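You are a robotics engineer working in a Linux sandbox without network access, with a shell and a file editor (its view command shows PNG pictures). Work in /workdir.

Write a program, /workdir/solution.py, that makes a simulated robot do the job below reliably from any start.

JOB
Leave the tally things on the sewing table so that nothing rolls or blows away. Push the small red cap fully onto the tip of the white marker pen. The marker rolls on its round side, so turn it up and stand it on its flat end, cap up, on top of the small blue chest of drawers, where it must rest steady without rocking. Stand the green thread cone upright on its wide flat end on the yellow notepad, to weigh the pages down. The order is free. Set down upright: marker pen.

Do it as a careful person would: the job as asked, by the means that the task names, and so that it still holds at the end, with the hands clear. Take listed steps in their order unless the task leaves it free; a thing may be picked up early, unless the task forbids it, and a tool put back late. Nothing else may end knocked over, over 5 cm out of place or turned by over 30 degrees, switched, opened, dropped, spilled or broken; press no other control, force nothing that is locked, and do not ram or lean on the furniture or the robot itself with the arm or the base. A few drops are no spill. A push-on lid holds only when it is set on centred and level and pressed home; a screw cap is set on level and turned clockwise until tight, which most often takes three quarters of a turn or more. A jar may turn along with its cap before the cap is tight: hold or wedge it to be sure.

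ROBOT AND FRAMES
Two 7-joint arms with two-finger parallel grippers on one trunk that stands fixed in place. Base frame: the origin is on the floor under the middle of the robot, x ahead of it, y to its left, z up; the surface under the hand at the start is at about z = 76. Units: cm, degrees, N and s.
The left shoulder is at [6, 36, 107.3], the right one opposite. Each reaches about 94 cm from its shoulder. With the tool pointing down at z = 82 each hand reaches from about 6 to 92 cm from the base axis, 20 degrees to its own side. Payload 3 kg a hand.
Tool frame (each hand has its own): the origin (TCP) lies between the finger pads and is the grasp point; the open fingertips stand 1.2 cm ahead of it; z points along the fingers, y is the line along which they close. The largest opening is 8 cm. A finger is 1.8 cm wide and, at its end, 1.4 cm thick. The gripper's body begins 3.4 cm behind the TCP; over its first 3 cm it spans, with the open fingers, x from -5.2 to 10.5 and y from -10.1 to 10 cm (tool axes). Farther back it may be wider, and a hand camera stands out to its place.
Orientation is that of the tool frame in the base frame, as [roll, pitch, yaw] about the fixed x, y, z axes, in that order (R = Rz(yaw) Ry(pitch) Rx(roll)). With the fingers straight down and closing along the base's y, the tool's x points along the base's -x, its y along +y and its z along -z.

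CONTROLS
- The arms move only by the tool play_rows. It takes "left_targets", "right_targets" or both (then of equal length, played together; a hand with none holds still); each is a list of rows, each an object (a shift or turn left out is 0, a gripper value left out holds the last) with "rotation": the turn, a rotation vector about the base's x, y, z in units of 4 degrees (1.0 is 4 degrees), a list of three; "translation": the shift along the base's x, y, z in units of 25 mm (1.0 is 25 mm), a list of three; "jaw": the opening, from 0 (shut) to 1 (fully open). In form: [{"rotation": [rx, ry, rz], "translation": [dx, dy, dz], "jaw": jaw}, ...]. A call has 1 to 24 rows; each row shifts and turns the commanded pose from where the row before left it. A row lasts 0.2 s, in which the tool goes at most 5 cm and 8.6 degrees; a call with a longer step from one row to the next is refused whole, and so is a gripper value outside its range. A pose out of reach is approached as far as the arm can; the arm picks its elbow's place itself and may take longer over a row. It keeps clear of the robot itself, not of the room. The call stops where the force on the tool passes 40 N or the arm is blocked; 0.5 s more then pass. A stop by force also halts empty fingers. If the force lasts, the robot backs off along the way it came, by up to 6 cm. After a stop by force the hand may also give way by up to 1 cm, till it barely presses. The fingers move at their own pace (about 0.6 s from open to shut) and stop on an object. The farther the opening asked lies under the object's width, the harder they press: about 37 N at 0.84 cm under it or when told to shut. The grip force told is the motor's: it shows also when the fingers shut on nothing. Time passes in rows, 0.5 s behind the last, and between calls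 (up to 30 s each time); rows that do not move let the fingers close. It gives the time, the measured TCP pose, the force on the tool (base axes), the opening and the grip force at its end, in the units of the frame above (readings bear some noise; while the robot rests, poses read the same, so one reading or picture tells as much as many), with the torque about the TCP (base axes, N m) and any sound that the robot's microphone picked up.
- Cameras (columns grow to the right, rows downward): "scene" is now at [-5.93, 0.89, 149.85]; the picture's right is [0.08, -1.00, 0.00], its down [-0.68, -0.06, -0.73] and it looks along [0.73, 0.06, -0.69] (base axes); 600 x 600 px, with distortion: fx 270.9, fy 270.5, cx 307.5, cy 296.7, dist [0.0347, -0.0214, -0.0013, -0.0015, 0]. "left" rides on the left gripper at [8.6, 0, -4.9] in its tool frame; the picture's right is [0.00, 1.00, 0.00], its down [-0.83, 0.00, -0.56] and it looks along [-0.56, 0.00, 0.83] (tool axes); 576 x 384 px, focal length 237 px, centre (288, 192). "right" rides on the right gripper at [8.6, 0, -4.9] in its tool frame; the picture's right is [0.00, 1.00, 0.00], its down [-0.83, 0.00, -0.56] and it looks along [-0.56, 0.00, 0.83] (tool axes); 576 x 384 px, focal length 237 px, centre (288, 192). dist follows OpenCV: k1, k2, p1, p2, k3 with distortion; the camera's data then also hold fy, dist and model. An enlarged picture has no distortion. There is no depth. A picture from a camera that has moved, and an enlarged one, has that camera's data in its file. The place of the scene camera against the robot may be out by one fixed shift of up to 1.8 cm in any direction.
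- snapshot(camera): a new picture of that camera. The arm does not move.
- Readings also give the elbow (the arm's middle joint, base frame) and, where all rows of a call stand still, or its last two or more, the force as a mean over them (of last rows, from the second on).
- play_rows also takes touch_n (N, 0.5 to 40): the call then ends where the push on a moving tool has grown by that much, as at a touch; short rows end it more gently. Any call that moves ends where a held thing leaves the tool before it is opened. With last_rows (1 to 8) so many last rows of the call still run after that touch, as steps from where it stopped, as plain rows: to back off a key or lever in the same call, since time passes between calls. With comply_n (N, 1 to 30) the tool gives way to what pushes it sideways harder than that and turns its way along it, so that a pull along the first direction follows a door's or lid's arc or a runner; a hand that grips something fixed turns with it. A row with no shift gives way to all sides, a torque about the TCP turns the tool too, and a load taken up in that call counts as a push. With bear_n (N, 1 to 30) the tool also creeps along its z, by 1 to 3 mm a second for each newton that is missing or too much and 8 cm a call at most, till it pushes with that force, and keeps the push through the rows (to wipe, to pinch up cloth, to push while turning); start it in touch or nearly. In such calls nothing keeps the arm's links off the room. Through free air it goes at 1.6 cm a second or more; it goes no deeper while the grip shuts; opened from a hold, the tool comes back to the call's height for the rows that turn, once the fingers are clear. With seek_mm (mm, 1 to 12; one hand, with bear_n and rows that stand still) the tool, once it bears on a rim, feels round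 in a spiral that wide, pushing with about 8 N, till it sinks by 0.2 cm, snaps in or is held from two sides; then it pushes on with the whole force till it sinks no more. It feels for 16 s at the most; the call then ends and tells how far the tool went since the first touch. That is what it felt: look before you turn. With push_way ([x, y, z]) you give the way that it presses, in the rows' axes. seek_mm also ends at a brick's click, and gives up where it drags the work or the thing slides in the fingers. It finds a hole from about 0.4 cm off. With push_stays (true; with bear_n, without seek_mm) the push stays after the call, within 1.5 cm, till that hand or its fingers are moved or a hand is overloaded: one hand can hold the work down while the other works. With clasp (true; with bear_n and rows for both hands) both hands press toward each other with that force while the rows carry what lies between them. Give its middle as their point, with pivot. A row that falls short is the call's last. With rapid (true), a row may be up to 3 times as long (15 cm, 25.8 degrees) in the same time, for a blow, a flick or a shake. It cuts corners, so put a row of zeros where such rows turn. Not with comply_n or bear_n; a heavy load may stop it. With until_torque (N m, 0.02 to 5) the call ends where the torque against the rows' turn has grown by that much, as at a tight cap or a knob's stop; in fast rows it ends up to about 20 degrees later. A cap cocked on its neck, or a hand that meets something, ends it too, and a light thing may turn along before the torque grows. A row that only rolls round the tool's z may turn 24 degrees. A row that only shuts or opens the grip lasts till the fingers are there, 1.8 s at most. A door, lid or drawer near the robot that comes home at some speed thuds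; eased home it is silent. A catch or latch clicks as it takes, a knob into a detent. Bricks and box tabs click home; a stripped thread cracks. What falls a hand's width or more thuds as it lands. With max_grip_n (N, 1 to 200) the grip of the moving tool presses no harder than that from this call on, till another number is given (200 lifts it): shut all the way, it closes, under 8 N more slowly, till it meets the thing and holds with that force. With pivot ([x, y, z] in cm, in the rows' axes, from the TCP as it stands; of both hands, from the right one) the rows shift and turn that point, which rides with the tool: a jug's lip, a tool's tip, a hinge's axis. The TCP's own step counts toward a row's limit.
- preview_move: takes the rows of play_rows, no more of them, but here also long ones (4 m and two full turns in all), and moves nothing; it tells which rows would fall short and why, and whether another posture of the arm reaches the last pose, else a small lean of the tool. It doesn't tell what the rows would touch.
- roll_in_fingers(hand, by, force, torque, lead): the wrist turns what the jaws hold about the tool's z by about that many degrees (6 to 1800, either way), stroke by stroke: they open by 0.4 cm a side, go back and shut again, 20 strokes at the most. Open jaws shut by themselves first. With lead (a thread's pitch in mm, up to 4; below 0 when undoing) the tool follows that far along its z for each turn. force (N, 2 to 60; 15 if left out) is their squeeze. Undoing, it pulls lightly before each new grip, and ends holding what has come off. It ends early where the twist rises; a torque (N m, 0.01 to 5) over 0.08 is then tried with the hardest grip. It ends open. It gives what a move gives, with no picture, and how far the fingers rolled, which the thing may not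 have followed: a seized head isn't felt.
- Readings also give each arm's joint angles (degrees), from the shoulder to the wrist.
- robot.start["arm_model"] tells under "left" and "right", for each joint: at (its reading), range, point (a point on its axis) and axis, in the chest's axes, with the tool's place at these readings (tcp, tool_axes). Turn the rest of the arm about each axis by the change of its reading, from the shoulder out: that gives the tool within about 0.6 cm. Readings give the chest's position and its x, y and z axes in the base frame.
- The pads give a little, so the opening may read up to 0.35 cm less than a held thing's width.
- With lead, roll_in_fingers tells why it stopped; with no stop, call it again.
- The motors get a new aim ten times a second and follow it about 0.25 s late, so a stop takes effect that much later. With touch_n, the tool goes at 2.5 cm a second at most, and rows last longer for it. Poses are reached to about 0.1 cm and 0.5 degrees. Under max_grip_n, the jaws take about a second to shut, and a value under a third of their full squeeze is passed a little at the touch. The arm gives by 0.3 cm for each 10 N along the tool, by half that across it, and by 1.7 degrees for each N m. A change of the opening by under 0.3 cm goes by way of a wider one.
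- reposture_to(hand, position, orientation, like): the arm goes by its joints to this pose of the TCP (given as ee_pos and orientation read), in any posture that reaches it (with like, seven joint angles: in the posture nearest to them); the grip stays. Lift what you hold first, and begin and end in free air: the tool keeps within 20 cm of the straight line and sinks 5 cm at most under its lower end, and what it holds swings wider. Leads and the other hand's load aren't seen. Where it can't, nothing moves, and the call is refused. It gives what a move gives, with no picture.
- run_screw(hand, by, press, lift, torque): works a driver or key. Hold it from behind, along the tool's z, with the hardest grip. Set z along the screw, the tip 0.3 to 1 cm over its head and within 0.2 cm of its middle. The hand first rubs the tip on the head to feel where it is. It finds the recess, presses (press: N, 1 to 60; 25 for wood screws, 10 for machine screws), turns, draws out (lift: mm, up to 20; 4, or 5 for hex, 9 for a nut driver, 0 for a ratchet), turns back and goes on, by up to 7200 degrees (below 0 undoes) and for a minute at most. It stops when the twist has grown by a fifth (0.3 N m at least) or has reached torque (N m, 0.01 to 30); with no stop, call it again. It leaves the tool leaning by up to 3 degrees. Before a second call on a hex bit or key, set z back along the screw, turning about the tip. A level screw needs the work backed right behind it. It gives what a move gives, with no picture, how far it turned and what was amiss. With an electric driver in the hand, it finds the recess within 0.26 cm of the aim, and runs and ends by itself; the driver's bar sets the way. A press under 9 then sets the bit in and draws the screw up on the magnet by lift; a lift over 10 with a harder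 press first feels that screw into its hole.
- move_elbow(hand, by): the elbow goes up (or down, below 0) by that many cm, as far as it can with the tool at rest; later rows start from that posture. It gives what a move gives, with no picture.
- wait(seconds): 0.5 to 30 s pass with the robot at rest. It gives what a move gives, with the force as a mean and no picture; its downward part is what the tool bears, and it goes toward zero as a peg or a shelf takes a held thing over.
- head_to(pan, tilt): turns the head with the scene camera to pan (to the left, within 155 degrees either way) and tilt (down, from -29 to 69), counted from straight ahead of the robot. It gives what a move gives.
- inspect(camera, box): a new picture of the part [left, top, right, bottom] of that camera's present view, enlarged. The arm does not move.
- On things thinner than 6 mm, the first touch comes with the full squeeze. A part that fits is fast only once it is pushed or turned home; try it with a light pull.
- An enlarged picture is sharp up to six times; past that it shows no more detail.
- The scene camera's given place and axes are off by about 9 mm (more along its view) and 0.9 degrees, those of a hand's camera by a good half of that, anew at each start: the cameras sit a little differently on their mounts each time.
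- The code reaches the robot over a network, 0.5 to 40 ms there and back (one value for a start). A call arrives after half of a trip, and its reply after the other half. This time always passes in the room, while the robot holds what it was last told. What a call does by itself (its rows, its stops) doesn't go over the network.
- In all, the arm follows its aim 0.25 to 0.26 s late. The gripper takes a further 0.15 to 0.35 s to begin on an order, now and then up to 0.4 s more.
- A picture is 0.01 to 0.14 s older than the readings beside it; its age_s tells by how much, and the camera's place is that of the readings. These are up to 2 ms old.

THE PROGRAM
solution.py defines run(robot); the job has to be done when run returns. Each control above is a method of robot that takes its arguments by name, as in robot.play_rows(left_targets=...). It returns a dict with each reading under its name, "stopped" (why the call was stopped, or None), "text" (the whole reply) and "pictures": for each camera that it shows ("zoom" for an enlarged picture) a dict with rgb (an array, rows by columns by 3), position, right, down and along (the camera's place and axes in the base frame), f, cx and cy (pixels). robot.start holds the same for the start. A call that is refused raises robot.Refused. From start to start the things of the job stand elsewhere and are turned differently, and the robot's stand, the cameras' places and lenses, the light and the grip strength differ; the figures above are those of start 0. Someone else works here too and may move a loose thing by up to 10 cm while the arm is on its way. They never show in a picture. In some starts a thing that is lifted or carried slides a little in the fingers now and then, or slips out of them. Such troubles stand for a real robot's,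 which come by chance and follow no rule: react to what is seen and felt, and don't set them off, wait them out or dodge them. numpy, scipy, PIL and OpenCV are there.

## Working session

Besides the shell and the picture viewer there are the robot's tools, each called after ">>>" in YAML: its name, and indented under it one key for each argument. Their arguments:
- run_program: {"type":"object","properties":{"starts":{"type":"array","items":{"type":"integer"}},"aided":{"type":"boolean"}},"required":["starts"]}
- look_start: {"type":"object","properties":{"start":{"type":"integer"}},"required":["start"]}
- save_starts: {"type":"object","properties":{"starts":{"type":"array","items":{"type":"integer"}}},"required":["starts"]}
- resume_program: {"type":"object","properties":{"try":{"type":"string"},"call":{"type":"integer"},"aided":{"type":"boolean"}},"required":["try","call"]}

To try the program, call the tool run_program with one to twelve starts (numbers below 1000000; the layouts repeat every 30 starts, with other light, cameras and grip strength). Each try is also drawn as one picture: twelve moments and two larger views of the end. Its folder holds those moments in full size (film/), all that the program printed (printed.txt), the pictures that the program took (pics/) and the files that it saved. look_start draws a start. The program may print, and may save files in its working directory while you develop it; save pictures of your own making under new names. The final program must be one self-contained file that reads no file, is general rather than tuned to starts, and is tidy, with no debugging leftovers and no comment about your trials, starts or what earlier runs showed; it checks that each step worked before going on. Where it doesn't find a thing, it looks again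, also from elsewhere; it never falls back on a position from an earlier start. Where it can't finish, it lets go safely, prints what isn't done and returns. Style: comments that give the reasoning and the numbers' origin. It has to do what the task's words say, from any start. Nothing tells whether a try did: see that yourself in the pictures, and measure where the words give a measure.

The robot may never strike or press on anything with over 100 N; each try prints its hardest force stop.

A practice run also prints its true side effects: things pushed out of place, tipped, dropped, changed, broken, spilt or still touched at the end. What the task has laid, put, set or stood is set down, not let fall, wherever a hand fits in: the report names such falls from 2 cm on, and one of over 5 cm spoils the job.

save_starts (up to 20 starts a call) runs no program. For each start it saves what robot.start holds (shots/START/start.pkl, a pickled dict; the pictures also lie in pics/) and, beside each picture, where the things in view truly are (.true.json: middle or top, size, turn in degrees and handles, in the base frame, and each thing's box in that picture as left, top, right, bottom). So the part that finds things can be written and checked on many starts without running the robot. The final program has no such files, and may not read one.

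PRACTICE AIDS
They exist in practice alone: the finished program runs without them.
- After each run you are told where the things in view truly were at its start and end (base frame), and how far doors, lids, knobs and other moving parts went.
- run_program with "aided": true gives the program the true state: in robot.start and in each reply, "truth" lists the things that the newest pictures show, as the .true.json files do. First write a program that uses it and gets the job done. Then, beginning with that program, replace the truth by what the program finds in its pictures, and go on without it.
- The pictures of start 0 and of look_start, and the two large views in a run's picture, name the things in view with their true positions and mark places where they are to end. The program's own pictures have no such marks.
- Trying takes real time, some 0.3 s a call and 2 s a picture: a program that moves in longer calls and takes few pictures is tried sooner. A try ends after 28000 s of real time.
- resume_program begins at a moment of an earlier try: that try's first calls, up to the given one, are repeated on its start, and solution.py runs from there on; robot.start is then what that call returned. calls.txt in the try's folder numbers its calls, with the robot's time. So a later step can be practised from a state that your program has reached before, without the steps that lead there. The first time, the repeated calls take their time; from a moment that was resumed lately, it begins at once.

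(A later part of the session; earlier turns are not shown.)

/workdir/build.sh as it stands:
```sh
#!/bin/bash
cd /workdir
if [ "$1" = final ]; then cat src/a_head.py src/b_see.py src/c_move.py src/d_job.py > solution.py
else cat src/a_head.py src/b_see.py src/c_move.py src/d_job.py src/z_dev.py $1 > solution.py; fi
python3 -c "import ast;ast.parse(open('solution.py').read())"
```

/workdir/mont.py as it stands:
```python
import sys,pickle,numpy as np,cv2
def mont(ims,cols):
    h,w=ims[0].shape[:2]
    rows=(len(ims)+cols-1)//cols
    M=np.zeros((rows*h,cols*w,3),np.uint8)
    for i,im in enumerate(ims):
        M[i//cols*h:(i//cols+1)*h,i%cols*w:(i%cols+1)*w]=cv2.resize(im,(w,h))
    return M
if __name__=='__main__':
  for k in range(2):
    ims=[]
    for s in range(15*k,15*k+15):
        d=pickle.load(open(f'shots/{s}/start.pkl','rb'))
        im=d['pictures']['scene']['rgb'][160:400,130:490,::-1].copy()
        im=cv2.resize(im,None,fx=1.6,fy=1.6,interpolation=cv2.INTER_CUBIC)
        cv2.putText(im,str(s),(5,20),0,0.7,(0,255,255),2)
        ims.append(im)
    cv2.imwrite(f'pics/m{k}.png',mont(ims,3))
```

```bash
cd /workdir && sed -n 1,300p src/d_job.py
```

```text
# ----------------------------------------------------------------------------------- the job

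GOOD_FIT = 0.33             # misfit; a right match leaves under 0.2, a wrong one mostly over 0.5
HOVER = 7.0                 # this far back from a grip the thing is in the middle of the picture
CLEAR_Z = 91.0              # with the TCP this high the fingers pass over cone, chest and standing pen
HEADINGS = np.arange(-240, 241, 15)
TILTS = (-45, -35, -25, -12, 0, 15, 30, 45, 60, 75)
HOOK_LEAN = 22.0            # leaning so, the cap's low rim passes the neck's top before its high rim lands


@dataclass(frozen=True)
class Grip:
    """How a kind of thing is taken."""
    standing: float         # height on its axis at which it is gripped when it stands
    lying: dict             # the heights to choose from when it lies, each with what speaks against it
    width: float
    opening: float          # with which the fingers come to it
    lift: float = 2.5       # how high over a surface it is carried


# Standing things are taken high, so that their tops stay off the gripper's body. A lying one is
# taken near its middle, yet far enough from its foot for the hand to clear the table once it is level.
# The cone can slide 3.2 cm and still be held; it should then not yet catch on the pad.
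GRIPS = {CONE: Grip(9.2, {7.0: 0, 8.5: 5}, 5.2, 8.0, 4.2), PEN: Grip(7.0, {5.8: 0, 4.6: 2, 7.0: 12}, 1.7, 4.5),
         CAP: Grip(3.3, {3.2: 0}, 1.8, 4.5), CAPPED: Grip(12.05, {6.5: 0, 5.0: 3}, 1.7, 4.5)}


def settled(hold):
    """The pose of a thing in the tool once the flat pads have pushed it straight and to their middle."""
    axis = hold[:3, 2]
    on_axis = moved(hold, UP * (-hold[:3, 3] @ axis))
    turn = np.eye(4)
    turn[:3, :3] = Rotation.align_vectors([axis * (1, 0, 1)], [axis])[0].as_matrix()
    return pose(on_axis * (1, 0, 1)) @ turn @ pose(-on_axis) @ hold


def framing(shape, matrix, margin):
    """Points that a picture of a thing's coloured parts has to take in."""
    return surroundings(np.vstack(shape.coloured), matrix, margin)


class Job:
    def __init__(self, robot):
        self.link = Link(robot)
        self.arms = [Arm(name, self.link) for name in HANDS]
        self.scene = None
        self.loose = [CHEST, CONE, PAD, CAP, PEN]       # large things first: they hide the small ones

    # Finding things

    def scene_view(self, picture=None):
        picture = picture or self.link.call("snapshot", camera="scene")["pictures"]["scene"]
        camera = np.eye(4)
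        camera[:3] = np.c_[picture["right"], picture["down"], picture["along"], picture["position"]]
        return View(picture, camera, white_gains(picture))

    def survey(self):
        pictures = self.link.robot.start["pictures"]
        hand_views = [arm.view_of(pictures[arm.name]) for arm in self.arms]
        views = hand_views + [self.scene_view(pictures["scene"])]
        table = find_table(views)
        for pan in (0, 45, -45, 90, -90):
            if table is None:
                self.link.call("head_to", pan=pan, tilt=45)
                views.append(self.scene_view())
                table = find_table(views)
        if table is None:
            raise Trouble("the table was not found")
        self.scene = Scene(table)
        for arm, other in zip(self.arms, self.arms[::-1]):
            arm.scene, arm.other = self.scene, other
        for arm, view in zip(self.arms, hand_views):
            self.look(arm, view)

    def look(self, arm, view=None):
        """Bring what is known of the loose things up to date with what a hand's camera shows."""
        scene, things = self.scene, self.scene.things
        view = view or arm.view_of(arm.snapshot())
        close_ups = {}

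        def explains(shape, point):
            gap = view.project(moved(things[shape], shape.middle)) - view.project(point)
            return np.linalg.norm(gap) * view.depth(point) / view.f < 1.5

        def close_up(point):
            pixel = tuple(view.project(point).round())
            if pixel not in close_ups:
                close_ups[pixel] = arm.view_of(arm.close_up(point + block(*[(-2.8, 2.8)] * 3)))
            return close_ups[pixel]

        for shape in self.loose:
            if shape is arm.load:
                continue
            known = scene.agreement(view, shape) if shape in things else np.inf
            unseen = shape in things and known == np.inf
            patches = scene.patches(view, shape)
            if shape.colour != "red":
                results = [scene.match(view, shape, *patch) for patch in patches]
            elif unseen or known < 0.6 or shape in things and any(explains(shape, point) for point, _ in patches):
                continue
            else:   # a few pixels wide in the whole picture, so each patch that may be it is enlarged
                results = [scene.match(close_up(point), shape, point, floor) for point, floor in patches
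                           if not any(other.colour == "red" and explains(other, point) for other in things)]
            error, matrix = best(results)
            # What is known gives way only to a clearly better match.
            if error < (0.08 if unseen else min(0.6 * known, GOOD_FIT)):
                things[shape] = matrix
            elif 0.7 < known < np.inf:
                scene.forget(shape)

    def focus(self, arm, shape, picture=None):
        """Measure a thing from close by, where it is thought to be; forget it if it is not there."""
        matrix = self.scene.things.get(shape)
        if matrix is None:
            return False
        view = arm.view_of(picture or arm.close_up(framing(shape, matrix, 1.0)))
        point = moved(matrix, shape.middle)
        error, matrix = self.scene.match(view, shape, point, self.scene.floor(point))
        if error < GOOD_FIT:
            self.scene.things[shape] = matrix
        else:
            self.scene.forget(shape)
        return error < GOOD_FIT

    def nearest_arms(self, point):
        return sorted(self.arms, key=lambda arm: np.linalg.norm(arm.chain.points[0] - point))

    def peer(self, point, side=0):
        """Look at a point from above, from a height at which the hand clears all loose things."""
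        facing = heading_of(self.scene.table[:3, 0]) + side
        stances = np.array([(0, 0, 0, facing + turn, 0, tilt) for tilt in (15, 0, 30, -15) for turn in (0, -25, 25, -50, 50)], float)
        for stance in stances:
            camera = tool_pose(stance) @ CAMERA_MOUNT
            sight = camera[:3, :3] @ (0, -0.1, 1)       # a little above the picture's middle, off the fingers
            stance[:3] = point + sight * (TABLE_Z + 27 + camera[2, 3] - point[2]) / sight[2] - camera[:3, 3]
        for arm in self.nearest_arms(point):
            costs = arm.cost(np.stack([np.tile(arm.aim, (len(stances), 1)), stances], 1), arm.reading("joint angles"),
                             8, self.scene.obstacles(), ends_only=True)[0] + np.arange(len(stances)) / 5
            if np.isfinite(costs).any():
                arm.travel(stances[np.argsort(costs)[:min(np.isfinite(costs).sum(), 4)]], 8.0)
                self.look(arm)
                return

    def likely_points(self, shape):
        """Where to look for a thing: where it last was, where the head sees its colour, then all over."""
        if shape in self.scene.last_seen:
            yield self.scene.last_seen[shape], 0
        for point, _ in self.scene.patches(self.scene_view(), shape):
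            yield point, 0
        for side in (0, -70, 70):
            for x, y in ((14, 22), (14, -24), (32, 22), (34, -24), (14, 4), (48, -20)):
                yield moved(self.scene.table, (x, y, 0)), side

    def need(self, shape):
        """The pose of a thing, after a search if it is not known."""
        for point, side in self.likely_points(shape) if shape not in self.scene.things else ():
            try:
                self.peer(point, side)
            except Trouble as trouble:
                print(f"While looking for the {shape.name}: {trouble}.")
            if shape in self.scene.things:
                break
        if shape not in self.scene.things:
            raise Missing(f"the {shape.name} is nowhere to be seen on the table")
        return self.scene.things[shape]

    def check_hold(self, arm, picture=None):
        """Make sure that the load is still held, and measure how it now sits in the fingers."""
        shape = arm.load
        if arm.opening < 0.75 * GRIPS[shape].width:
            raise Trouble(f"the {shape.name} is no longer in the fingers")
        for margin in (1.2, 5.0):
            view = arm.view_of(picture or arm.close_up(framing(shape, arm.pose @ arm.hold, margin)), with_load=False)
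            error, hold = self.scene.match_held(view, shape, arm.pose, arm.hold)
            if error < GOOD_FIT:
                arm.hold = hold
                return
            picture = None
        raise Trouble(f"the {shape.name} does not show in the fingers as it should")

    # Choosing grips and places

    def grips(self, shape, matrix):
        """Stances from which a thing can be gripped, what speaks against each, and where on it they grip."""
        grip = GRIPS[shape]
        if stands(matrix):
            choices = [(grip.standing, heading, tilt, 0) for heading in HEADINGS for tilt in TILTS]
        else:
            # The camera is on the side of its top, so that it still shows when the thing is turned up.
            # Where room is short the pads may close askew: they then turn the thing into line.
            choices = [(along, heading_of(matrix[:3, 2]) + turn + askew, tilt, cost + abs(askew) / 2)
                       for along, cost in grip.lying.items() for turn in (-180, 180) for tilt in (-5, -12, -18, -25)
                       for askew in ((0,) if shape is CONE else (0, -12, 12, -24, 24))]
        alongs, headings, tilts, costs = np.array(choices, float).T
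        points = moved(matrix, np.outer(alongs, UP))
        # The corners of the fingertips, 1.2 cm ahead and 0.9 cm aside, stay 0.1 cm off the surface.
        lowest = 1.2 * np.cos(np.radians(tilts)) + 0.9 * np.abs(np.sin(np.radians(tilts)))
        points[:, 2] = np.maximum(points[:, 2], self.scene.floor(points[0]) + lowest + 0.1)
        stances = np.c_[points, headings, 0 * tilts, tilts]
        turns = tool_turns(stances)
        balls = local(matrix, HAND_BALLS[:, :3] @ np.swapaxes(turns, 1, 2) + points[:, None])
        gaps = np.min([prism.distance(balls) - HAND_BALLS[:, 3] for prism in shape.prisms], (0, 2))
        costs[gaps < 0.5] = np.inf
        if shape in (CAP, CAPPED) and stands(matrix):
            # The clip stays off the pads if it points within 35 degrees of the way along them.
            across = np.abs(turns[..., 1] @ matrix[:3, 0])
            costs += 3 * across + 12 * (across > 0.62)
        return stances, costs, alongs

    def reach(self, arm, origins, joints, stances, shape, floor, hook=False):
        """The cost of working at each of some stances, coming from origins, and the joints there."""
        under = [base for base in (CHEST, PAD) if abs(TABLE_Z + base.height - floor) < 0.3]
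        obstacles = self.scene.obstacles(skip=[shape, *under, *[PEN] * hook])
        away = drawn_back(stances, 1 if hook else HOVER)
        costs, joints = arm.cost(np.stack([np.broadcast_to(origins, away.shape), away], 1), joints,
                                 GRIPS[shape].opening, obstacles, floor=floor, ends_only=True)
        free = np.isfinite(costs)
        if free.any():
            more, joints[free] = arm.cost(np.stack([away, stances], 1)[free], joints[free], GRIPS[shape].opening,
                                          obstacles, floor=floor)
            costs[free] += more
        return costs, joints

    def places(self, arm, origin, joints, shape, hold, spots):
        """Stances that stand a held thing on one of spots [(foot, cost)], best first, with cost and joints."""
        stances = np.array([upright(hold, np.zeros(3), heading) for heading in HEADINGS])
        stances = np.vstack([shifted(stances, np.tile(foot, (len(stances), 1))) for foot, _ in spots])
        foot = spots[0][0]
        hook = shape is CAP and PEN in self.scene.things and bool(np.linalg.norm(foot - self.neck_top()) < 3)
        costs, joints = self.reach(arm, origin, joints, stances, shape, TABLE_Z if hook else foot[2], hook)
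        costs += np.repeat([cost for _, cost in spots], len(HEADINGS))
        order = np.argsort(costs)[:np.isfinite(costs).sum()]
        return stances[order], costs[order], joints[order]

    def plan(self, arm, shape, stages):
        """Grips, best first, with which a thing can be stood at a spot of each stage in turn.

        A stage is (spots, height of the thing's origin over the spot).
        """
        matrix = self.scene.things[shape]
        stances, costs, alongs = self.grips(shape, matrix)
        floor = self.scene.floor(moved(matrix, shape.middle))
        more, joints = self.reach(arm, arm.aim, arm.reading("joint angles"), stances, shape, floor)
        costs += more
        totals = np.full(len(stances), np.inf)
        # Where a thing can be put depends on where and at what tilt it is gripped, not on the heading.
        for along, tilt in set(zip(alongs[np.isfinite(costs)], stances[np.isfinite(costs), 5])):
            alike = (alongs == along) & (stances[:, 5] == tilt)
            best = np.argmin(np.where(alike, costs, np.inf))
            origin, posture, onward = stances[best], joints[best], 0
            for spots, rise in stages:
                if np.isfinite(onward):
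                    hold = settled(np.linalg.inv(tool_pose(stances[best])) @ matrix) @ pose(-UP * rise)
                    ends, end_costs, end_joints = self.places(arm, origin, posture, shape, hold, spots)
                    onward += end_costs[0] if len(ends) else np.inf
                    origin, posture = (ends[0], end_joints[0]) if len(ends) else (None, None)
            totals[alike] = costs[alike] + onward
        return stances[np.argsort(totals)[:min(np.isfinite(totals).sum(), 6)]]

    def spots_on(self, base):
        """The middle of the chest or pad, and places round it that are still well in from the edges."""
        matrix, (half_x, half_y, _) = self.need(base), base.prisms[0].half
        offsets = [(x * (half_x - 6), y * (half_y - 6)) for x in (0, -1, 1) for y in (0, -1, 1)]
        return [(moved(matrix, (x, y, base.height)), 2.5 * np.hypot(x, y)) for x, y in offsets]

    def free_spots(self, shape, near):
        """Places on the table where the pen can stand and be capped."""
        grid = np.array([(x, y, 0) for x in range(5, 35, 2) for y in range(-35, 36, 2)], float)
        feet = moved(self.scene.table, grid)
        room = np.min([prism.distance(local(matrix, feet + 5 * UP))
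                       for matrix, prisms in self.scene.obstacles(skip=(shape, PAD)) for prism in prisms], 0)
        edge = np.minimum(grid[:, 0], TABLE_HALF_WIDTH - np.abs(grid[:, 1]))
        costs = 50 * np.exp(-room / 3) + 60 * np.exp(-edge / 3)
        # The level hand needs room behind it, which the front of the table has; and a short way is a safe one.
        costs += grid[:, 0] / 3 + np.linalg.norm(feet - near, axis=1) / 4
        if CAP in self.scene.things:    # the hand that takes the cap is 20 cm wide
            costs += 10 * np.exp((12 - np.linalg.norm(feet - moved(self.scene.things[CAP], CAP.middle), axis=1)) / 2)
        spots = []
        for index in np.argsort(costs):
            foot = feet[index]
            if room[index] > 3 and not self.scene.over(PAD, foot, -3) and len(spots) < 10 and all(
                    np.linalg.norm(foot - other) > 4.5 for other, _ in spots):
                spots.append((foot, costs[index]))
        return spots

    def neck_top(self):
        return moved(self.scene.things[PEN], UP * NECK_TOP)

    # Taking and setting down

    def approach(self, shape, stages):
        """Bring a hand over a thing and see it from there; returns the arm and the stance of its grip."""
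        watching = None
        for _ in range(5):
            point = moved(self.need(shape), shape.middle)
            onward = stages()
            for arm in self.nearest_arms(point):
                grips = self.plan(arm, shape, onward)
                if len(grips):
                    break
```

```bash
cd /workdir && sed -n 300,600p src/d_job.py; cat src/z_dev.py; cat lg.sh pm.py tr.py ed.py
```

```text
                    break
            else:
                raise Trouble(f"no hand can take the {shape.name} where it has to go")
            # The hand stays high until it has looked, for things may have been moved meanwhile.
            stations = drawn_back(grips, HOVER)
            stations[:, 2] = np.maximum(stations[:, 2], CLEAR_Z)
            near = (np.linalg.norm((stations - arm.aim)[:, :3], axis=1) < 3) & (np.abs(stations - arm.aim)[:, 3:].max(1) < 8)
            if arm is watching and near.any():
                return arm, grips[near.argmax()]
            arm.travel(stations, GRIPS[shape].opening)
            self.look(arm)
            watching = arm if self.focus(arm, shape) else None
        raise Trouble(f"the {shape.name} was never where the last look had shown it")

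    def confirm(self, arm, shape):
        """Measure a thing afresh; returns by how much its place had to be put right."""
        before = self.scene.things[shape]
        if self.focus(arm, shape):
            after = self.scene.things[shape]
            shift = moved(after, shape.middle) - moved(before, shape.middle)
            if np.linalg.norm(shift) < 0.8 and after[:3, 2] @ before[:3, 2] > 0.99:
                return shift
        raise Trouble(f"the {shape.name} has been moved")

    def take(self, shape, stages):
        """Pick a thing up in a grip that suits the stages that stages() names; returns the arm."""
        arm, grip = self.approach(shape, stages)
        hover = drawn_back(grip, HOVER)
        arm.travel([hover])
        try:
            for _ in range(2):      # the last look is from between the fingers, where it is the most exact
                grip = shifted(grip, self.confirm(arm, shape))
                if arm.play([grip], cm=0.5, touch_n=4) and np.linalg.norm((arm.aim - grip)[:3]) > 0.4:
                    raise Trouble(f"the fingers touched something on their way to the {shape.name}")
            arm.grip(0)
            if abs(arm.opening - GRIPS[shape].width) > 0.8:
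                raise Trouble(f"the fingers shut to {arm.opening:.1f} cm, which is not the {shape.name}'s width")
        except Trouble:
            arm.grip(GRIPS[shape].opening)
            arm.play([hover], cm=1.0)
            raise
        arm.load, arm.hold = shape, settled(np.linalg.inv(arm.pose) @ self.scene.things.pop(shape))
        self.lift(arm)
        return arm

    def lift(self, arm):
        """Raise the load to the height at which it is carried, and see how it sits."""
        for _ in range(4):
            points = moved(arm.pose @ arm.hold, np.vstack(arm.load.coloured + arm.load.plain))
            lack = self.scene.floor(points.mean(0)) + GRIPS[arm.load].lift - points[:, 2].min()
            if lack < 0.7:
                return
            with suppress(Slid):
                arm.go([shifted(arm.aim, UP * lack)], cm=1.0)
            self.check_hold(arm)

    def bring(self, arm, spots, height):
        """Carry the load to that height over the best of the spots; returns the spot."""
        for _ in range(4):
            stances = self.places(arm, arm.aim, arm.reading("joint angles"), arm.load, arm.hold, spots)[0][:8]
            if not len(stances):
                break
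            try:
                chosen = stances[arm.travel([shifted(stance, UP * height) for stance in stances])]
                return moved(tool_pose(chosen), arm.hold[:3, 3])
            except Slid:
                self.check_hold(arm)
                self.lift(arm)
        raise Trouble(f"the {arm.name} hand cannot bring the {arm.load.name} to its place")

    def set_down(self, arm, spots):
        """Stand the load upright on one of the spots that spots() names, let go and draw back."""
        shape = arm.load
        for _ in range(4):
            foot = self.bring(arm, spots(), GRIPS[shape].lift)
            self.check_hold(arm)
            self.look(arm)
            if min(np.linalg.norm(foot - other) for other, _ in spots()) < 1.5:
                break
        else:
            raise Trouble(f"the place for the {shape.name} kept changing")
        heading = arm.aim[3]
        arm.go([upright(arm.hold, foot + UP * 2.0, heading)], cm=0.7, degrees=3)
        if not arm.play([upright(arm.hold, foot - UP * 1.2, heading)], cm=0.15, touch_n=2):
            raise Trouble(f"the {shape.name} met no surface where it was to stand")
        self.scene.things[shape] = pose(foot)
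        arm.load = arm.hold = None
        # Loosened first, the fingers still hem it in while it settles on its foot.
        arm.grip(arm.opening + 0.6)
        arm.grip(GRIPS[shape].opening)
        arm.go([drawn_back(arm.aim, HOVER)], cm=1.0)
        self.look(arm)
        if not self.focus(arm, shape) or not stands(self.scene.things[shape]):
            raise Trouble(f"the {shape.name} does not stand where it was set down")

    def give_up_load(self, arm):
        """Lower whatever is between the fingers until it bears on something, let go and rise."""
        drop = arm.aim[2] - self.scene.floor(arm.aim[:3]) - 1.5
        if arm.opening > 0.5 and drop > 0:
            with suppress(Trouble):
                arm.play([shifted(arm.aim, -UP * drop)], cm=0.3, touch_n=2)
        self.scene.last_seen[arm.load] = np.r_[arm.aim[:2], TABLE_Z]
        opening = GRIPS[arm.load].opening
        arm.load = arm.hold = None
        arm.grip(opening)
        arm.go([shifted(arm.aim, UP * np.clip(CLEAR_Z - arm.aim[2], 4, 12))], cm=0.5, touch_n=4)
        self.look(arm)

    # Capping

    def line_up(self, arm):
        """Hold the cap over the pen, and measure both in one picture, so that camera errors cancel."""
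        for _ in range(4):
            if not stands(self.need(PEN)):
                raise Trouble("the pen is no longer standing")
            top = self.bring(arm, [(self.neck_top(), 0)], 3.0)
            self.look(arm)
            if PEN in self.scene.things:
                picture = arm.close_up(np.vstack([framing(PEN, self.scene.things[PEN], 0.5),
                                                  framing(CAP, arm.pose @ arm.hold, 0.5)]))
                self.check_hold(arm, picture)
                if self.focus(arm, PEN, picture) and np.linalg.norm(self.neck_top() - top) < 1.0:
                    return
        raise Trouble("the cap could not be lined up with the pen")

    def slip_on(self, arm):
        """Get the cap's mouth 1 cm down over the neck; returns whether it went.

        The bore is only some 0.3 mm wider than the neck. If a straight try lands on the neck, the
        cap is leaned, its low rim is hooked round the neck, and it is straightened as it sinks.
        """
        top, heading = self.neck_top(), arm.aim[3]

        def at(rise, aside=0.0, lean=0.0):
            stance = upright(arm.hold, np.zeros(3), heading) + (0, 0, 0, 0, 0, lean)
            mouth = top + moved(pose((0, 0, 0), "Z", heading), (aside, 0, rise))
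            return shifted(stance, mouth - moved(tool_pose(stance), arm.hold[:3, 3]))

        def feel(*stances):
            return arm.play(stances, cm=0.15, degrees=3, touch_n=3)

        def mouth_height():
            return moved(arm.pose, arm.hold[:3, 3])[2] - top[2]

        arm.go([at(3.0), at(1.6)], cm=0.7)
        if not feel(at(-1.0)):
            return True
        if mouth_height() < 0.55:    # higher up it stands on the nib, too far off for the hook
            top[2] += mouth_height()
            ways = np.array([[at(0.55), at(0.5, 0.25 * side, HOOK_LEAN * side)] for side in (1, -1)])
            costs = arm.cost(ways, arm.reading("joint angles"), arm.opening, self.scene.obstacles(skip=(PEN,)))[0]
            side = (1, -1)[np.argmin(costs)]
            lean = HOOK_LEAN * side
            arm.go([at(0.55)])
            if np.isfinite(costs.min()):
                feel(at(0.5, 0.25 * side, lean), at(0.1, 0.25 * side, lean), at(0, -0.3 * side, lean),
                     at(-0.25, -0.3 * side), at(-1.0))
            if mouth_height() < -0.8:
                return True
        arm.go([shifted(arm.aim, UP * 0.6), at(1.6), at(3.0)], cm=0.5, degrees=4)
        return False

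    def press_home(self, arm):
        """Push the cap down, with the table bearing the pen; returns whether it snapped home."""
        for force in (22, 32):
            reply = self.link.call("play_rows", **{arm.name + "_targets": [{}] * 24}, bear_n=force, push_way=[0, 0, -1])
            arm.aim = arm.stance
            if "snap" in reply["text"]:
                return True
        arm.go([shifted(arm.aim, UP * 5.5)], cm=0.5)
        return False

    def cap_pen(self):
        """Cap the standing pen and carry it by its cap on to the chest."""
        arm = self.take(CAP, lambda: [([(self.neck_top(), 0)], 0), (self.spots_on(CHEST), BARREL_TOP)])
        for _ in range(5):
            self.line_up(arm)
            if self.slip_on(arm) and self.press_home(arm):
                break
        else:
            raise Trouble("the cap would not go home on the pen")
        del self.scene.things[PEN]
        self.loose = [CHEST, CONE, PAD, CAPPED]
        arm.load, arm.hold = CAPPED, arm.hold @ pose(-UP * BARREL_TOP)
        self.lift(arm)
        self.set_down(arm, lambda: self.spots_on(CHEST))

    # The two errands

    def stands_on(self, shape, base):
        matrix = self.need(shape)
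        self.need(base)
        return (stands(matrix) and self.scene.over(base, matrix[:3, 3], 3.5)
                and abs(matrix[2, 3] - TABLE_Z - base.height) < 1)

    def transfer(self, shape, spots):
        self.set_down(self.take(shape, lambda: [(spots(), 0)]), spots)

    def cone_step(self):
        """Do the next thing for the cone; returns True if nothing was left to do."""
        if self.stands_on(CONE, PAD):
            return True
        self.transfer(CONE, lambda: self.spots_on(PAD))
        return False

    def marker_step(self):
        """Do the next thing for the marker; returns True if nothing was left to do."""
        if CAPPED in self.loose:
            if self.stands_on(CAPPED, CHEST):
                return True
            self.transfer(CAPPED, lambda: self.spots_on(CHEST))
        else:
            self.need(CAP)
            self.need(CHEST)
            if stands(self.need(PEN)):
                self.cap_pen()
            else:
                near = moved(self.scene.things[PEN], PEN.middle)
                self.transfer(PEN, lambda: self.free_spots(PEN, near))
        return False

    def recover(self):
        """After trouble: stand what is still held on the table, or else let it go gently."""
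        for arm in self.arms:
            shape = arm.load
            if shape:
                with suppress(Trouble):
                    self.check_hold(arm)
                    self.set_down(arm, lambda: self.free_spots(shape, arm.aim[:3]))
            if arm.load:
                with suppress(Trouble):
                    self.give_up_load(arm)

    def park(self, arm):
        """Take a hand back to a little over where it began, if there is a free way."""
        if np.linalg.norm((arm.aim - arm.home)[:2]) > 1:
            with suppress(Trouble):
                arm.travel([shifted(arm.home, UP * rise) for rise in (3, 8, 14)], 8.0)
                self.look(arm)

    def attempt(self, step):
        """Repeat an errand's step until nothing is left to do; returns whether that was reached."""
        for _ in range(12):
            try:
                if step():
                    return True
            except Trouble as trouble:
                print(f"Setback: {trouble}.")
                self.recover()
                if isinstance(trouble, Missing):
                    break
        return False

    def run(self):
        """Do the job; returns what is not done."""
        self.survey()
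        errands = [(self.cone_step, "the cone does not stand on the notepad"),
                   (self.marker_step, "the marker does not stand capped on the chest")]
        # The standing marker is easily upset, so it comes last. But where the cone is far from both
        # hands, one arm must reach round the thread stand for it, and is badly posed for fine work after.
        if all(np.linalg.norm((self.need(CONE)[:3, 3] - arm.home[:3])[:2]) > 40 for arm in self.arms):
            errands.reverse()
        for _ in range(2):      # the second round sees to what was undone in the meantime
            undone = []
            for step, text in errands:
                if not self.attempt(step):
                    undone.append(text)
                for arm in self.arms:
                    self.park(arm)
        return undone


def run(robot):
    try:
        undone = Job(robot).run()
    except Trouble as trouble:
        undone = [str(trouble), "neither the cone nor the marker has been put away"]
    print("Not done: " + "; ".join(undone) + "." if undone else "Done.")


# ======================= DEV HOOKS
import pickle, time, traceback
np.set_printoptions(precision=2, suppress=True, linewidth=200)
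_N = {PEN: 'marker pen', CAP: 'marker cap', CHEST: 'small parts chest', CONE: 'green thread cone', PAD: 'tally pad', CAPPED: 'marker pen'}
_LOG = []; _T = {}; _S = {'depth': 0, 'n': 0, 'link': None}
_F = []; _print = print
def dprint(*a): _F.append(' '.join(map(str, a)))
_P = set()
def print(*a, **k):
    dprint('>>', *a)
    if a not in _P: _P.add(a); _print(*a, **k)
_H = {}
def _slips(n, name, r):
    for arm in _S.get('arms', []):
        if not arm.load or name != 'play_rows' or arm.opening > 7:
            if not arm.load: _H.pop(arm.name, None)
            continue
        t = _T.get(_N[arm.load])
        if not t or t.get('when') != r.get('time'): continue
        now = (arm.load, local(arm.pose, t['centre']))
        old = _H.get(arm.name)
        if old and old[0] is now[0] and np.linalg.norm(old[1] - now[1]) > 0.3:
            dprint(f"      #{n} SLIP {arm.load.name} by {now[1] - old[1]} z {t['centre']} tilt {t['tilt']} open {arm.opening} F {arm.reading('grip_force')} t={r['time']}")
        _H[arm.name] = now
def _moves(n, r):
    for t in r.get('truth') or []:
        old = _T.get(t['name'])
        held = [_N[a.load] for a in _S.get('arms', []) if a.load] + ['marker cap'] * any(a.load is CAPPED for a in _S.get('arms', []))
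        if old and t['name'] in _N.values() and t['name'] not in held and np.linalg.norm(np.subtract(old['centre'], t['centre'])) > 1:
            dprint(f"      #{n} MOVED {t['name']} {old['centre']} {old.get('yaw')} -> {t['centre']} {t.get('yaw')} tilt {t.get('tilt')} t={r.get('time')}")
_init = Job.__init__
def _jinit(self, robot): _init(self, robot); _S['arms'] = self.arms
Job.__init__ = _jinit
_call = Link.call
def _tcall(self, name, **k):
    r = _call(self, name, **k); _S['n'] += 1; _S['link'] = self
    _moves(_S['n'], r)
    for t in r.get('truth') or []: _T[t['name']] = dict(t, when=r.get('time'))
    _slips(_S['n'], name, r)
    _LOG.append((name, k, r))
    if r.get('stopped') or 'heard' in r['text'] or 'out of reach' in r['text']:
        dprint('      #%d' % _S['n'], 'STOP', r.get('stopped'), [l for l in r['text'].split('\n') if 'heard' in l or 'out of reach' in l])
    return r
Link.call = _tcall
def _err(shape, M):
    t = _T.get(_N[shape])
    if M is None or t is None: return 'n/a'
    c = moved(M, UP * (6.1 if shape is CAPPED else shape.height / 2) + (np.array([.17, 0, 0]) if shape is CAP else 0))
    return f"err {c - t['centre']} tilt {np.degrees(np.arccos(np.clip(M[2,2],-1,1))):.1f}/{t['tilt']} at {t['centre']}"
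def _wrap(cls, name, after=None):
    f = getattr(cls, name)
    def g(self, *a, **k):
        t0 = time.process_time(); _S['depth'] += 1
        try: r = f(self, *a, **k)
        finally: _S['depth'] -= 1
        dprint('  ' * _S['depth'] + f"#{_S['n']} {name} {time.process_time() - t0:.1f}s", after(self, r, *a, **k) if after else '')
        return r
    setattr(cls, name, g)
def _hold(arm):
    H = arm.hold; a = H[:3, 2]; s = -H[:3, 3] @ a
    return f"along {s:.2f} off {moved(H, UP * s)} ang {np.degrees(np.arctan2(a[0], -a[2])):.1f} {np.degrees(np.arcsin(a[1])):.1f} clipy {H[1,0]:.2f} open {arm.opening}"
_wrap(Job, 'look', lambda s, r, arm, view=None: arm.name + ' ' + ' | '.join(f"{sh.name[:5]} {_err(sh, M).split(' tilt')[0]}{'' if stands(M) else 'L'}" for sh, M in s.scene.things.items()))
_wrap(Job, 'focus', lambda s, r, arm, shape, p=None: f"{shape.name} {r} {_err(shape, s.scene.things.get(shape))}")
_wrap(Job, 'check_hold', lambda s, r, arm, p=None: f"{arm.load.name} {_hold(arm)} {_err(arm.load, arm.pose @ arm.hold)}")
_wrap(Job, 'plan', lambda s, r, arm, shape, st: f"{arm.name} {shape.name} {[tuple(np.round(g[[3,5]]).astype(int).tolist()) for g in r]}")
_wrap(Job, 'slip_on', lambda s, r, arm: f"{r} pen {_T.get('marker pen',{}).get('centre')} {_T.get('marker pen',{}).get('tilt')} cap {_T.get('marker cap',{}).get('centre')}")
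_wrap(Arm, 'travel', lambda s, r, *a: f"{s.name} #{r} {s.aim} q {np.round(s.reading('joint angles')).astype(int)} t={s.link.readings['time']}")
for _n in ('take', 'set_down', 'press_home', 'peer', 'recover', 'give_up_load'): _wrap(Job, _n)
_run = run
def run(robot):
    for t in robot.start.get('truth') or []: _T[t['name']] = t
    try: _run(robot)
    except Exception: traceback.print_exc(file=__import__('sys').stdout)
    finally:
        pickle.dump((robot.start, _LOG), open('log.pkl', 'wb')); open('dev.txt', 'w').write('\n'.join(_F) + '\n')
        _print('\n'.join([l.strip()[:110] for l in _F if 'SLIP' in l or 'MOVED' in l][:4]))
#!/bin/bash
# lg.sh RUN START : condensed log
f=$(ls -d runs/$(printf %03d $1)_start$2)
( [ -f $f/dev.txt ] && cat $f/dev.txt || cat $f/printed.txt ) | grep -v 'binding strip' | grep -v '^  File\|^    [a-z~^]\|^ *[~^]' | sed 's/the force on the tool changed by as much as was asked; the commanded pose now lies on the row.s line, as far along as the tool got/TOUCH/; s/ err//g; s/  */ /g; s/ 0\. \]/]/g' | cut -c1-${3:-200}
"""pm.py RUN call... : montage of the logged pictures of those calls"""
import sys,pickle,glob,cv2,numpy as np
from mont import mont
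d='runs/%03d_start%s'%(int(sys.argv[1]),sys.argv[2])
st,log=pickle.load(open(d+'/log.pkl','rb'))
ims=[]
for c in map(int,sys.argv[3:]):
    n,k,r=log[c-1]
    P=r['pictures']
    key='zoom' if 'zoom' in P else k.get('camera') or list(P)[0]
    im=cv2.resize(P[key]['rgb'][...,::-1].copy(),(480,320),interpolation=cv2.INTER_AREA)
    cv2.putText(im,f'{c} {n}',(5,20),0,.7,(0,255,255),2); ims.append(im)
cv2.imwrite('pics/show.png',mont(ims,min(len(ims),3 if len(ims)>4 else 2)))
"""tr.py RUN START a b : readings and truth per call"""
import sys,pickle,numpy as np
np.set_printoptions(precision=2,suppress=True,linewidth=200)
st,log=pickle.load(open('runs/%03d_start%s/log.pkl'%(int(sys.argv[1]),sys.argv[2]),'rb'))
a,b=int(sys.argv[3]),int(sys.argv[4]); h=sys.argv[5]; names=sys.argv[6:]
for i in range(a,min(b,len(log))+1):
    n,k,r=log[i-1]
    if 'time' not in r: print(i,n,[(t['name'],t['centre'],t['tilt']) for nm in names for t in r.get('truth') or [] if nm in t['name']]); continue
    T={t['name']:t for t in r.get('truth') or []}
    rows=k.get(h+'_targets')
    print(i,n,len(rows) if rows else '',r['time'],r[h+'_ee_pos'],r[h+'_orientation'],'F',r[h+'_force'],'o',r[h+'_opening'],r[h+'_grip_force'],[l for l in r['text'].split('\n') if 'heard' in l or 'stopped' in l or 'left the' in l],[(x,t['centre'],t['tilt']) for nm in names for x,t in T.items() if nm in x])
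A,B,C,D,Z='src/a_head.py','src/b_see.py','src/c_move.py','src/d_job.py','src/z_dev.py'
def sub(f,a,b):
    s=open(f).read(); assert s.count(a)==1,(f,s.count(a),a); open(f,'w').write(s.replace(a,b))
def between(f,a,b,new):
    s=open(f).read(); i=s.index(a); j=s.index(b,i) if b else len(s); open(f,'w').write(s[:i]+new+s[j:])
```

```bash
cd /workdir && ./build.sh; ./lg.sh 17 5 170 | sed -n 1,75p; python3 pm.py 17 5 79 80 81 82 ; cp pics/show.png pics/show_a.png;  python3 pm.py 17 14 46 47 48 49
```

```text
#5 look 4.4s left chest [ 0.02 -0.05] | cap [-0.13 -0.07 0.05] | marke [-0.05 -0.1]L
#5 look 0.4s right chest [ 0.02 -0.05] | cap [-0.13 -0.07 0.05] | marke [-0.05 -0.1]L | green [0.09 0.1] | notep [ 1.14 -0.37]
 #5 plan 1.3s right green cone [(-75, 60), (-60, 45), (-60, 60), (-75, 45), (-90, 60), (-90, 45)]
 #6 travel 0.1s right #0 [ 61.66 -28.36 91. -75. 0. 60. ] q [-10 30 2 108 53 81 39] t=12.8
 #7 look 0.5s right chest [ 0.02 -0.05] | cap [-0.13 -0.07 0.05] | marke [-0.05 -0.1]L | green [-0.02 0.06] | notep [ 1.14 -0.37]
 #8 focus 0.3s green cone True [-0.06 0.01] tilt 0.0/0 at [60.0, -22.6, 82.0]
 #8 plan 1.6s right green cone [(-75, 60), (-90, 60), (-75, 45), (-60, 60), (-60, 45), (-90, 45)]
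 #9 travel 0.0s right #0 [ 61.51 -28.44 88.7 -75. 0. 60. ] q [-10 33 2 108 53 80 37] t=16.5
 #10 focus 0.3s green cone True [-0.02 0.01] tilt 0.0/0 at [60.0, -22.6, 82.0]
 #12 focus 0.2s green cone True [-0.1 0.08] tilt 0.0/0 at [60.0, -22.6, 82.0]
 #16 check_hold 0.4s green cone along 9.28 off [-0.05 -0.01 -0.09] ang 59.8 -0.2 clipy 0.97 open 5.05 [-0.08 0.2 -0.07] tilt 0.4/0 at [60.0, -22.6, 85.7]
#16 take 4.9s 
 #23 travel 0.1s right #0 [ 86.92 -33.01 90.28 -135. -0.2 59.77] q [-5 48 4 81 86 38 64] t=32.5
 #24 check_hold 0.4s green cone along 9.36 off [-0.05 0.03 -0.08] ang 59.2 0.0 clipy 0.99 open 5.05 [ 0.16 0.11 -0.14] tilt 0.7/0 at [86.6, -33.0, 87.1]
 #25 look 0.1s right chest [ 0.02 -0.05] | cap [-0.13 -0.07 0.05] | marke [-0.05 -0.1]L | notep [ 1.14 -0.37]
 #27 STOP stopped in row 16 (right hand): TOUCH []
 #31 look 0.3s right chest [ 0.02 -0.05] | cap [-0.13 -0.07 0.05] | marke [-0.05 -0.1]L | notep [ 1.14 -0.37] | green [0.24 0.03]
 #32 focus 0.2s green cone True [0.05 0.02] tilt 0.0/0 at [86.6, -33.1, 82.8]
#32 set_down 1.4s 
#33 travel 0.1s right #0 [ 53.12 -25.59 107.48 0. 0.] q [ 10 -11 2 131 1 60 12] t=49.1
#34 look 0.4s right chest [ 0.02 -0.05] | cap [-0.13 -0.07 0.05] | marke [-0.05 -0.1]L | notep [ 1.14 -0.37] | green [0.05 0.02]
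 #34 plan 0.4s left marker pen [(58, -5), (58, -5)]
 #35 travel 0.1s left #0 [61.68 25.45 91. 58.43 0. -5. ] q [ 13 15 -2 125 -7 39 75] t=53.1
 #36 look 0.1s left chest [ 0.02 -0.05] | cap [-0.13 -0.07 0.05] | marke [-0.05 -0.1]L | notep [ 1.14 -0.37] | green [0.05 0.02]
 #37 focus 0.3s marker pen True [ 0.12 -0.05] tilt 90.0/90 at [61.8, 25.9, 76.9]
 #37 plan 0.5s left marker pen [(58, -5), (58, -5)]
 #38 travel 0.0s left #0 [61.84 25.5 84.35 58.2 0. -5. ] q [ 14 23 -2 125 -8 31 76] t=55.5
 #39 focus 0.3s marker pen True [ 0.1 -0.06] tilt 90.0/90 at [61.8, 25.9, 76.9]
 #41 focus 0.3s marker pen True [ 0.02 -0.09] tilt 90.0/90 at [61.8, 25.9, 76.9]
 #45 check_hold 0.1s marker pen along 5.89 off [ 0.05 -0.02 0.51] ang 84.8 -0.3 clipy 0.21 open 1.67 [ 0.07 -0.05 -0.08] tilt 89.8/90 at [61.8, 26.0, 79.4]
#45 take 2.1s 
 #52 travel 0.1s left #0 [ 68.38 26.34 84.39 105. -0.33 84.75] q [-35 50 30 107 77 66 29] t=71.1
 #53 check_hold 0.1s marker pen along 5.91 off [ 0.05 -0. 0.54] ang 84.5 -0.4 clipy 0.28 open 1.65 [ 0.05 -0.12 0.02] tilt 0.4/0 at [68.4, 26.1, 84.6]
 #54 look 0.3s left chest [ 0.02 -0.05] | cap [-0.13 -0.07 0.05] | notep [ 1.14 -0.37] | green [0.05 0.02]
 #56 STOP stopped in row 15 (left hand): TOUCH []
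 #60 look 0.2s left chest [ 0.02 -0.05] | cap [-0.13 -0.07 0.05] | notep [ 1.14 -0.37] | green [0.05 0.02] | marke [ 0.13 -0.25]
 #61 focus 0.4s marker pen True [ 0.04 -0.09] tilt 0.0/0 at [68.4, 26.1, 82.1]
#61 set_down 1.2s 
 #61 plan 2.1s left cap [(120, 60), (120, 45), (105, 60), (135, 45), (135, 60), (-60, -35)]
 #62 travel 0.1s left #0 [ 54.84 20.15 91. 120. 0. 60. ] q [-30 10 40 143 108 40 29] t=85.9
 #63 look 0.2s left chest [ 0.02 -0.05] | cap [-0.13 -0.07 0.05] | notep [ 1.14 -0.37] | green [0.05 0.02] | marke [ 0.04 -0.09]
 #64 focus 0.7s cap True [ 0.11 -0.09 0.05] tilt 0.0/0 at [58.0, 14.8, 78.3]
 #64 plan 1.5s left cap [(120, 60), (120, 45), (135, 45), (135, 60), (105, 60), (-60, -35)]
 #65 travel 0.1s left #0 [ 55.08 20.13 82.8 120. 0. 60. ] q [-29 27 36 138 112 37 14] t=89.6
 #66 focus 0.7s cap True [ 0.04 -0.03 0.05] tilt 0.0/0 at [58.0, 14.8, 78.3]
 #68 focus 0.6s cap True [ 0.04 -0.04 0.05] tilt 0.0/0 at [58.0, 14.8, 78.3]
 #72 check_hold 0.1s cap along 3.33 off [-0.02 0.02 -0.03] ang 60.1 0.1 clipy 0.45 open 1.67 [ 0.01 -0.07 0.01] tilt 0.2/0 at [57.9, 14.8, 80.7]
#72 take 6.0s 
 #74 SLIP cap by [-1.4 0.05 0.75] z [57.9, 14.9, 88.0] tilt 1 open 1.65 F 24.4 t=100.4
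#79 travel 0.1s left #0 [ 68.47 25.99 93.58 120. 0.05 60.13] q [-31 25 35 120 84 37 47] t=105.8
#80 look 0.2s left chest [ 0.02 -0.05] | notep [ 1.14 -0.37] | green [0.05 0.02] | marke [ 0.04 -0.09]
#81 check_hold 0.5s cap along 4.76 off [0.02 0. 0.02] ang 58.7 -0.1 clipy 0.39 open 1.64 [ 0.09 -0.11 0.16] tilt 1.5/1 at [68.4, 25.8, 91.0]
#81 focus 0.2s marker pen False n/a
 #82 SLIP cap by [-11.26 0.25 11.41] z [68.3, 24.0, 76.9] tilt 90 open 7.95 F 0.1 t=108.4
 #83 SLIP cap by [ 0.7 -0.89 3.17] z [68.3, 24.0, 76.9] tilt 90 open 7.95 F 0.1 t=109.6
 #84 SLIP cap by [ 1.32 -0.64 2.9 ] z [68.3, 24.0, 76.9] tilt 90 open 7.95 F 0.1 t=110.8
 #85 SLIP cap by [ 1.48 -0.5 2.79] z [68.3, 24.0, 76.9] tilt 90 open 7.95 F 0.1 t=111.9
 #86 SLIP cap by [ 1.98 -0.07 2.57] z [68.3, 24.0, 76.9] tilt 90 open 7.95 F 0.0 t=113.0
 #87 SLIP cap by [ 0.9 -0.13 0.9 ] z [68.3, 24.0, 76.9] tilt 90 open 7.95 F 0.1 t=113.7
 #87 travel 0.1s left #0 [ 67.41 25.52 103. 25.5 0. 15. ] q [-14 24 26 92 -2 78 37] t=113.7
 #90 look 0.7s left chest [ 0.02 -0.05] | notep [ 1.14 -0.37] | green [0.05 0.02] | marke [-0.02 -0.08]
#90 peer 0.9s 
 #91 SLIP cap by [-3.13 -0.02 -3.23] z [68.3, 24.0, 76.9] tilt 90 open 7.95 F 0.0 t=115.7
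 #92 SLIP cap by [-2.3 0.41 -3.58] z [68.3, 24.0, 76.9] tilt 90 open 7.95 F 0.0 t=116.8
 #93 SLIP cap by [-1.39 0.33 -3.68] z [68.3, 24.0, 76.9] tilt 90 open 7.95 F 0.1 t=117.9
 #94 SLIP cap by [-0.62 0.59 -3.61] z [68.3, 24.0, 76.9] tilt 90 open 7.95 F 0.1 t=119.1
#94 travel 0.1s left #0 [68.39 26.15 95.01 75. -0.07 58.71] q [-28 38 28 95 39 76 54] t=119.1
#95 look 0.4s left chest [ 0.02 -0.05] | notep [ 1.14 -0.37] | green [0.05 0.02] | marke [-0.02 -0.08]
#96 check_hold 0.5s cap along 4.73 off [ 0.15 -0.05 0.25] ang 58.7 -0.1 clipy 0.49 open 7.95 [-0.15 1.58 15.73] tilt 0.3/90 at [68.3, 24.0, 76.9]
#96 focus 0.2s marker pen False n/a
 #97 SLIP cap by [ 0.68 -0.6 3.63] z [68.3, 24.0, 76.9] tilt 90 open 7.95 F 0.1 t=121.3
 #98 SLIP cap by [ 1.46 -0.48 3.78] z [68.3, 24.0, 76.9] tilt 90 open 7.95 F 0.2 t=122.5
 #99 SLIP cap by [ 2.13 -0.13 3.47] z [68.3, 24.0, 76.9] tilt 90 open 7.95 F 0.0 t=123.6
 #100 SLIP cap by [ 3.02 -0.21 3.25] z [68.3, 24.0, 76.9] tilt 90 open 7.95 F 0.0 t=124.8
 #100 travel 0.1s left #0 [ 67.34 25.63 103. 25.5 0. 15. ] q [-14 24 26 92 -2 78 37] t=124.8Traceback (most recent call last):
  File "/workdir/pm.py", line 10, in <module>
    key='zoom' if 'zoom' in P else k.get('camera') or list(P)[0]
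                                                      ~~~~~~~^^^
IndexError: list index out of range
Traceback (most recent call last):
  File "/workdir/pm.py", line 10, in <module>
    key='zoom' if 'zoom' in P else k.get('camera') or list(P)[0]
                                                      ~~~~~~~^^^
IndexError: list index out of range
```

```bash
cd /workdir && python3 pm.py 17 5 72 80 81 96 ; cp pics/show.png pics/show_a.png;  python3 pm.py 17 14 47 48; ./lg.sh 17 14 170 | sed -n 1,45p
```

```text
#4 look 3.4s left chest [ 0.28 -0.14] | green [ 0.88 -0.54] | cap [-0.18 0.16 0.05] | marke [0.16 0.15]L
#4 look 0.0s right chest [ 0.28 -0.14] | green [ 0.88 -0.54] | cap [-0.18 0.16 0.05] | marke [0.16 0.15]L
 #4 plan 0.6s left marker pen [(91, -5), (79, -5), (103, -5), (67, -5), (55, -5)]
 #5 travel 0.2s left #0 [18.78 68.71 90.83 91.39 -0.1 -4.8 ] q [-93 -19 30 167 17 27 12] t=11.9
 #6 look 0.2s left chest [ 0.28 -0.14] | green [ 0.88 -0.54] | cap [-0.18 0.16 0.05] | marke [0.16 0.15]L
 #7 focus 0.3s marker pen True [0.01 0.05] tilt 90.0/90 at [18.3, 69.1, 76.9]
 #7 plan 0.3s left marker pen [(91, -5), (103, -5), (79, -5), (67, -5), (55, -5)]
 #8 travel 0.0s left #0 [18.42 68.99 84.69 91.33 0.3 -5.2 ] q [-104 -4 36 168 0 11 24] t=14.2
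 #9 focus 0.3s marker pen True [ 0.01 -0.04] tilt 90.0/90 at [18.3, 69.1, 76.9]
 #10 STOP stopped in row 15 (left hand): TOUCH []
 #11 focus 0.3s marker pen True [ 0.01 -0.1] tilt 90.0/90 at [18.3, 69.1, 76.9]
 #15 check_hold 0.1s marker pen along 5.70 off [0.04 0.04 0.45] ang 84.7 0.1 clipy 0.11 open 1.63 [-0.04 -0.06 -0.09] tilt 89.8/90 at [18.4, 68.9, 79.5]
#15 take 2.2s 
 #21 travel 0.1s left #0 [ 21.02 74.3 84.2 120. 0.14 84.73] q [-126 56 41 108 14 97 38] t=29.0
 #22 check_hold 0.1s marker pen along 5.70 off [0.04 0.05 0.46] ang 84.6 -0.0 clipy 0.11 open 1.63 [-0.03 -0.12 0.06] tilt 0.2/1 at [21.3, 73.9, 84.5]
 #23 look 0.2s left chest [ 0.28 -0.14] | green [ 0.88 -0.54] | cap [-0.18 0.16 0.05]
 #25 STOP stopped in row 15 (left hand): TOUCH []
 #29 look 0.2s left chest [ 0.28 -0.14] | green [ 0.88 -0.54] | cap [-0.18 0.16 0.05] | marke [ 0.11 -0.11]
 #30 focus 0.3s marker pen True [-0.03 -0.03] tilt 0.0/0 at [21.1, 74.0, 82.1]
#30 set_down 0.9s 
 #30 plan 1.0s left cap [(165, 60), (150, 60), (150, 30), (150, 45)]
 #31 travel 0.1s left #0 [ 17.63 60.32 91. 165. 0. 60. ] q [-137 -16 42 167 65 80 20] t=42.7
 #32 look 0.3s left chest [ 0.28 -0.14] | green [ 0.88 -0.54] | cap [-0.18 0.16 0.05] | marke [-0.03 -0.03]
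 #33 focus 0.8s cap True [-0.1 -0.04 0.05] tilt 0.0/0 at [23.5, 58.6, 78.3]
 #33 plan 1.1s left cap [(165, 60), (150, 60), (135, 30), (150, 30), (150, 45)]
 #34 travel 0.0s left #0 [ 17.43 60.25 82.8 165. 0. 60. ] q [-140 11 44 164 61 57 12] t=46.3
 #35 focus 0.9s cap True [-0.03 -0.08 0.05] tilt 0.0/0 at [23.5, 58.6, 78.3]
 #37 focus 0.8s cap True [ 0.02 -0.07 0.05] tilt 0.0/0 at [23.5, 58.6, 78.3]
 #41 check_hold 0.1s cap along 3.22 off [-0.04 0.04 -0.06] ang 59.8 0.0 clipy 0.46 open 1.66 [ 0.03 -0.12 0.02] tilt 0.1/0 at [23.5, 58.6, 80.9]
#41 take 5.0s 
#46 travel 4.4s left #0 [ 21.13 73.91 93.47 105. 0.03 59.81] q [-125 30 48 117 8 94 32] t=66.0
#47 look 0.2s left chest [ 0.28 -0.14] | green [ 0.88 -0.54] | marke [-0.03 -0.03] | notep [-0.93 -0.71]
#48 check_hold 0.5s cap along 3.23 off [-0.04 0.04 -0.06] ang 59.8 0.0 clipy 0.46 open 1.66 [ 0.01 -0.1 0.05] tilt 0.4/0 at [21.0, 73.8, 92.5]
#48 focus 0.0s marker pen False n/a
 #49 STOP None ['heard: thud']
 #50 STOP None ['heard: thud, thud']
 #52 travel 0.1s left #0 [ 20.68 72.89 103. 70. 0. 15. ] q [-122 -23 51 138 17 74 -14] t=71.3
 #54 look 0.4s left chest [ 0.28 -0.14] | green [ 0.88 -0.54] | notep [-0.93 -0.71] | marke [-0.03 0.12]
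#54 peer 0.5s 
#57 travel 0.1s left #0 [21.11 74.05 93.48 90. 0.04 59.84] q [-121 35 50 112 -2 101 28] t=76.0
#58 look 0.3s left chest [ 0.28 -0.14] | green [ 0.88 -0.54] | notep [-0.93 -0.71] | marke [-0.03 0.12]
>> Setback: the cap does not show in the fingers as it should.
 #66 STOP stopped in row 8 (left hand): TOUCH []
 #72 look 1.9s left chest [ 0.28 -0.14] | green [ 0.88 -0.54] | notep [-0.93 -0.71] | marke [-0.03 0.12]
 #72 give_up_load 2.0s 
```

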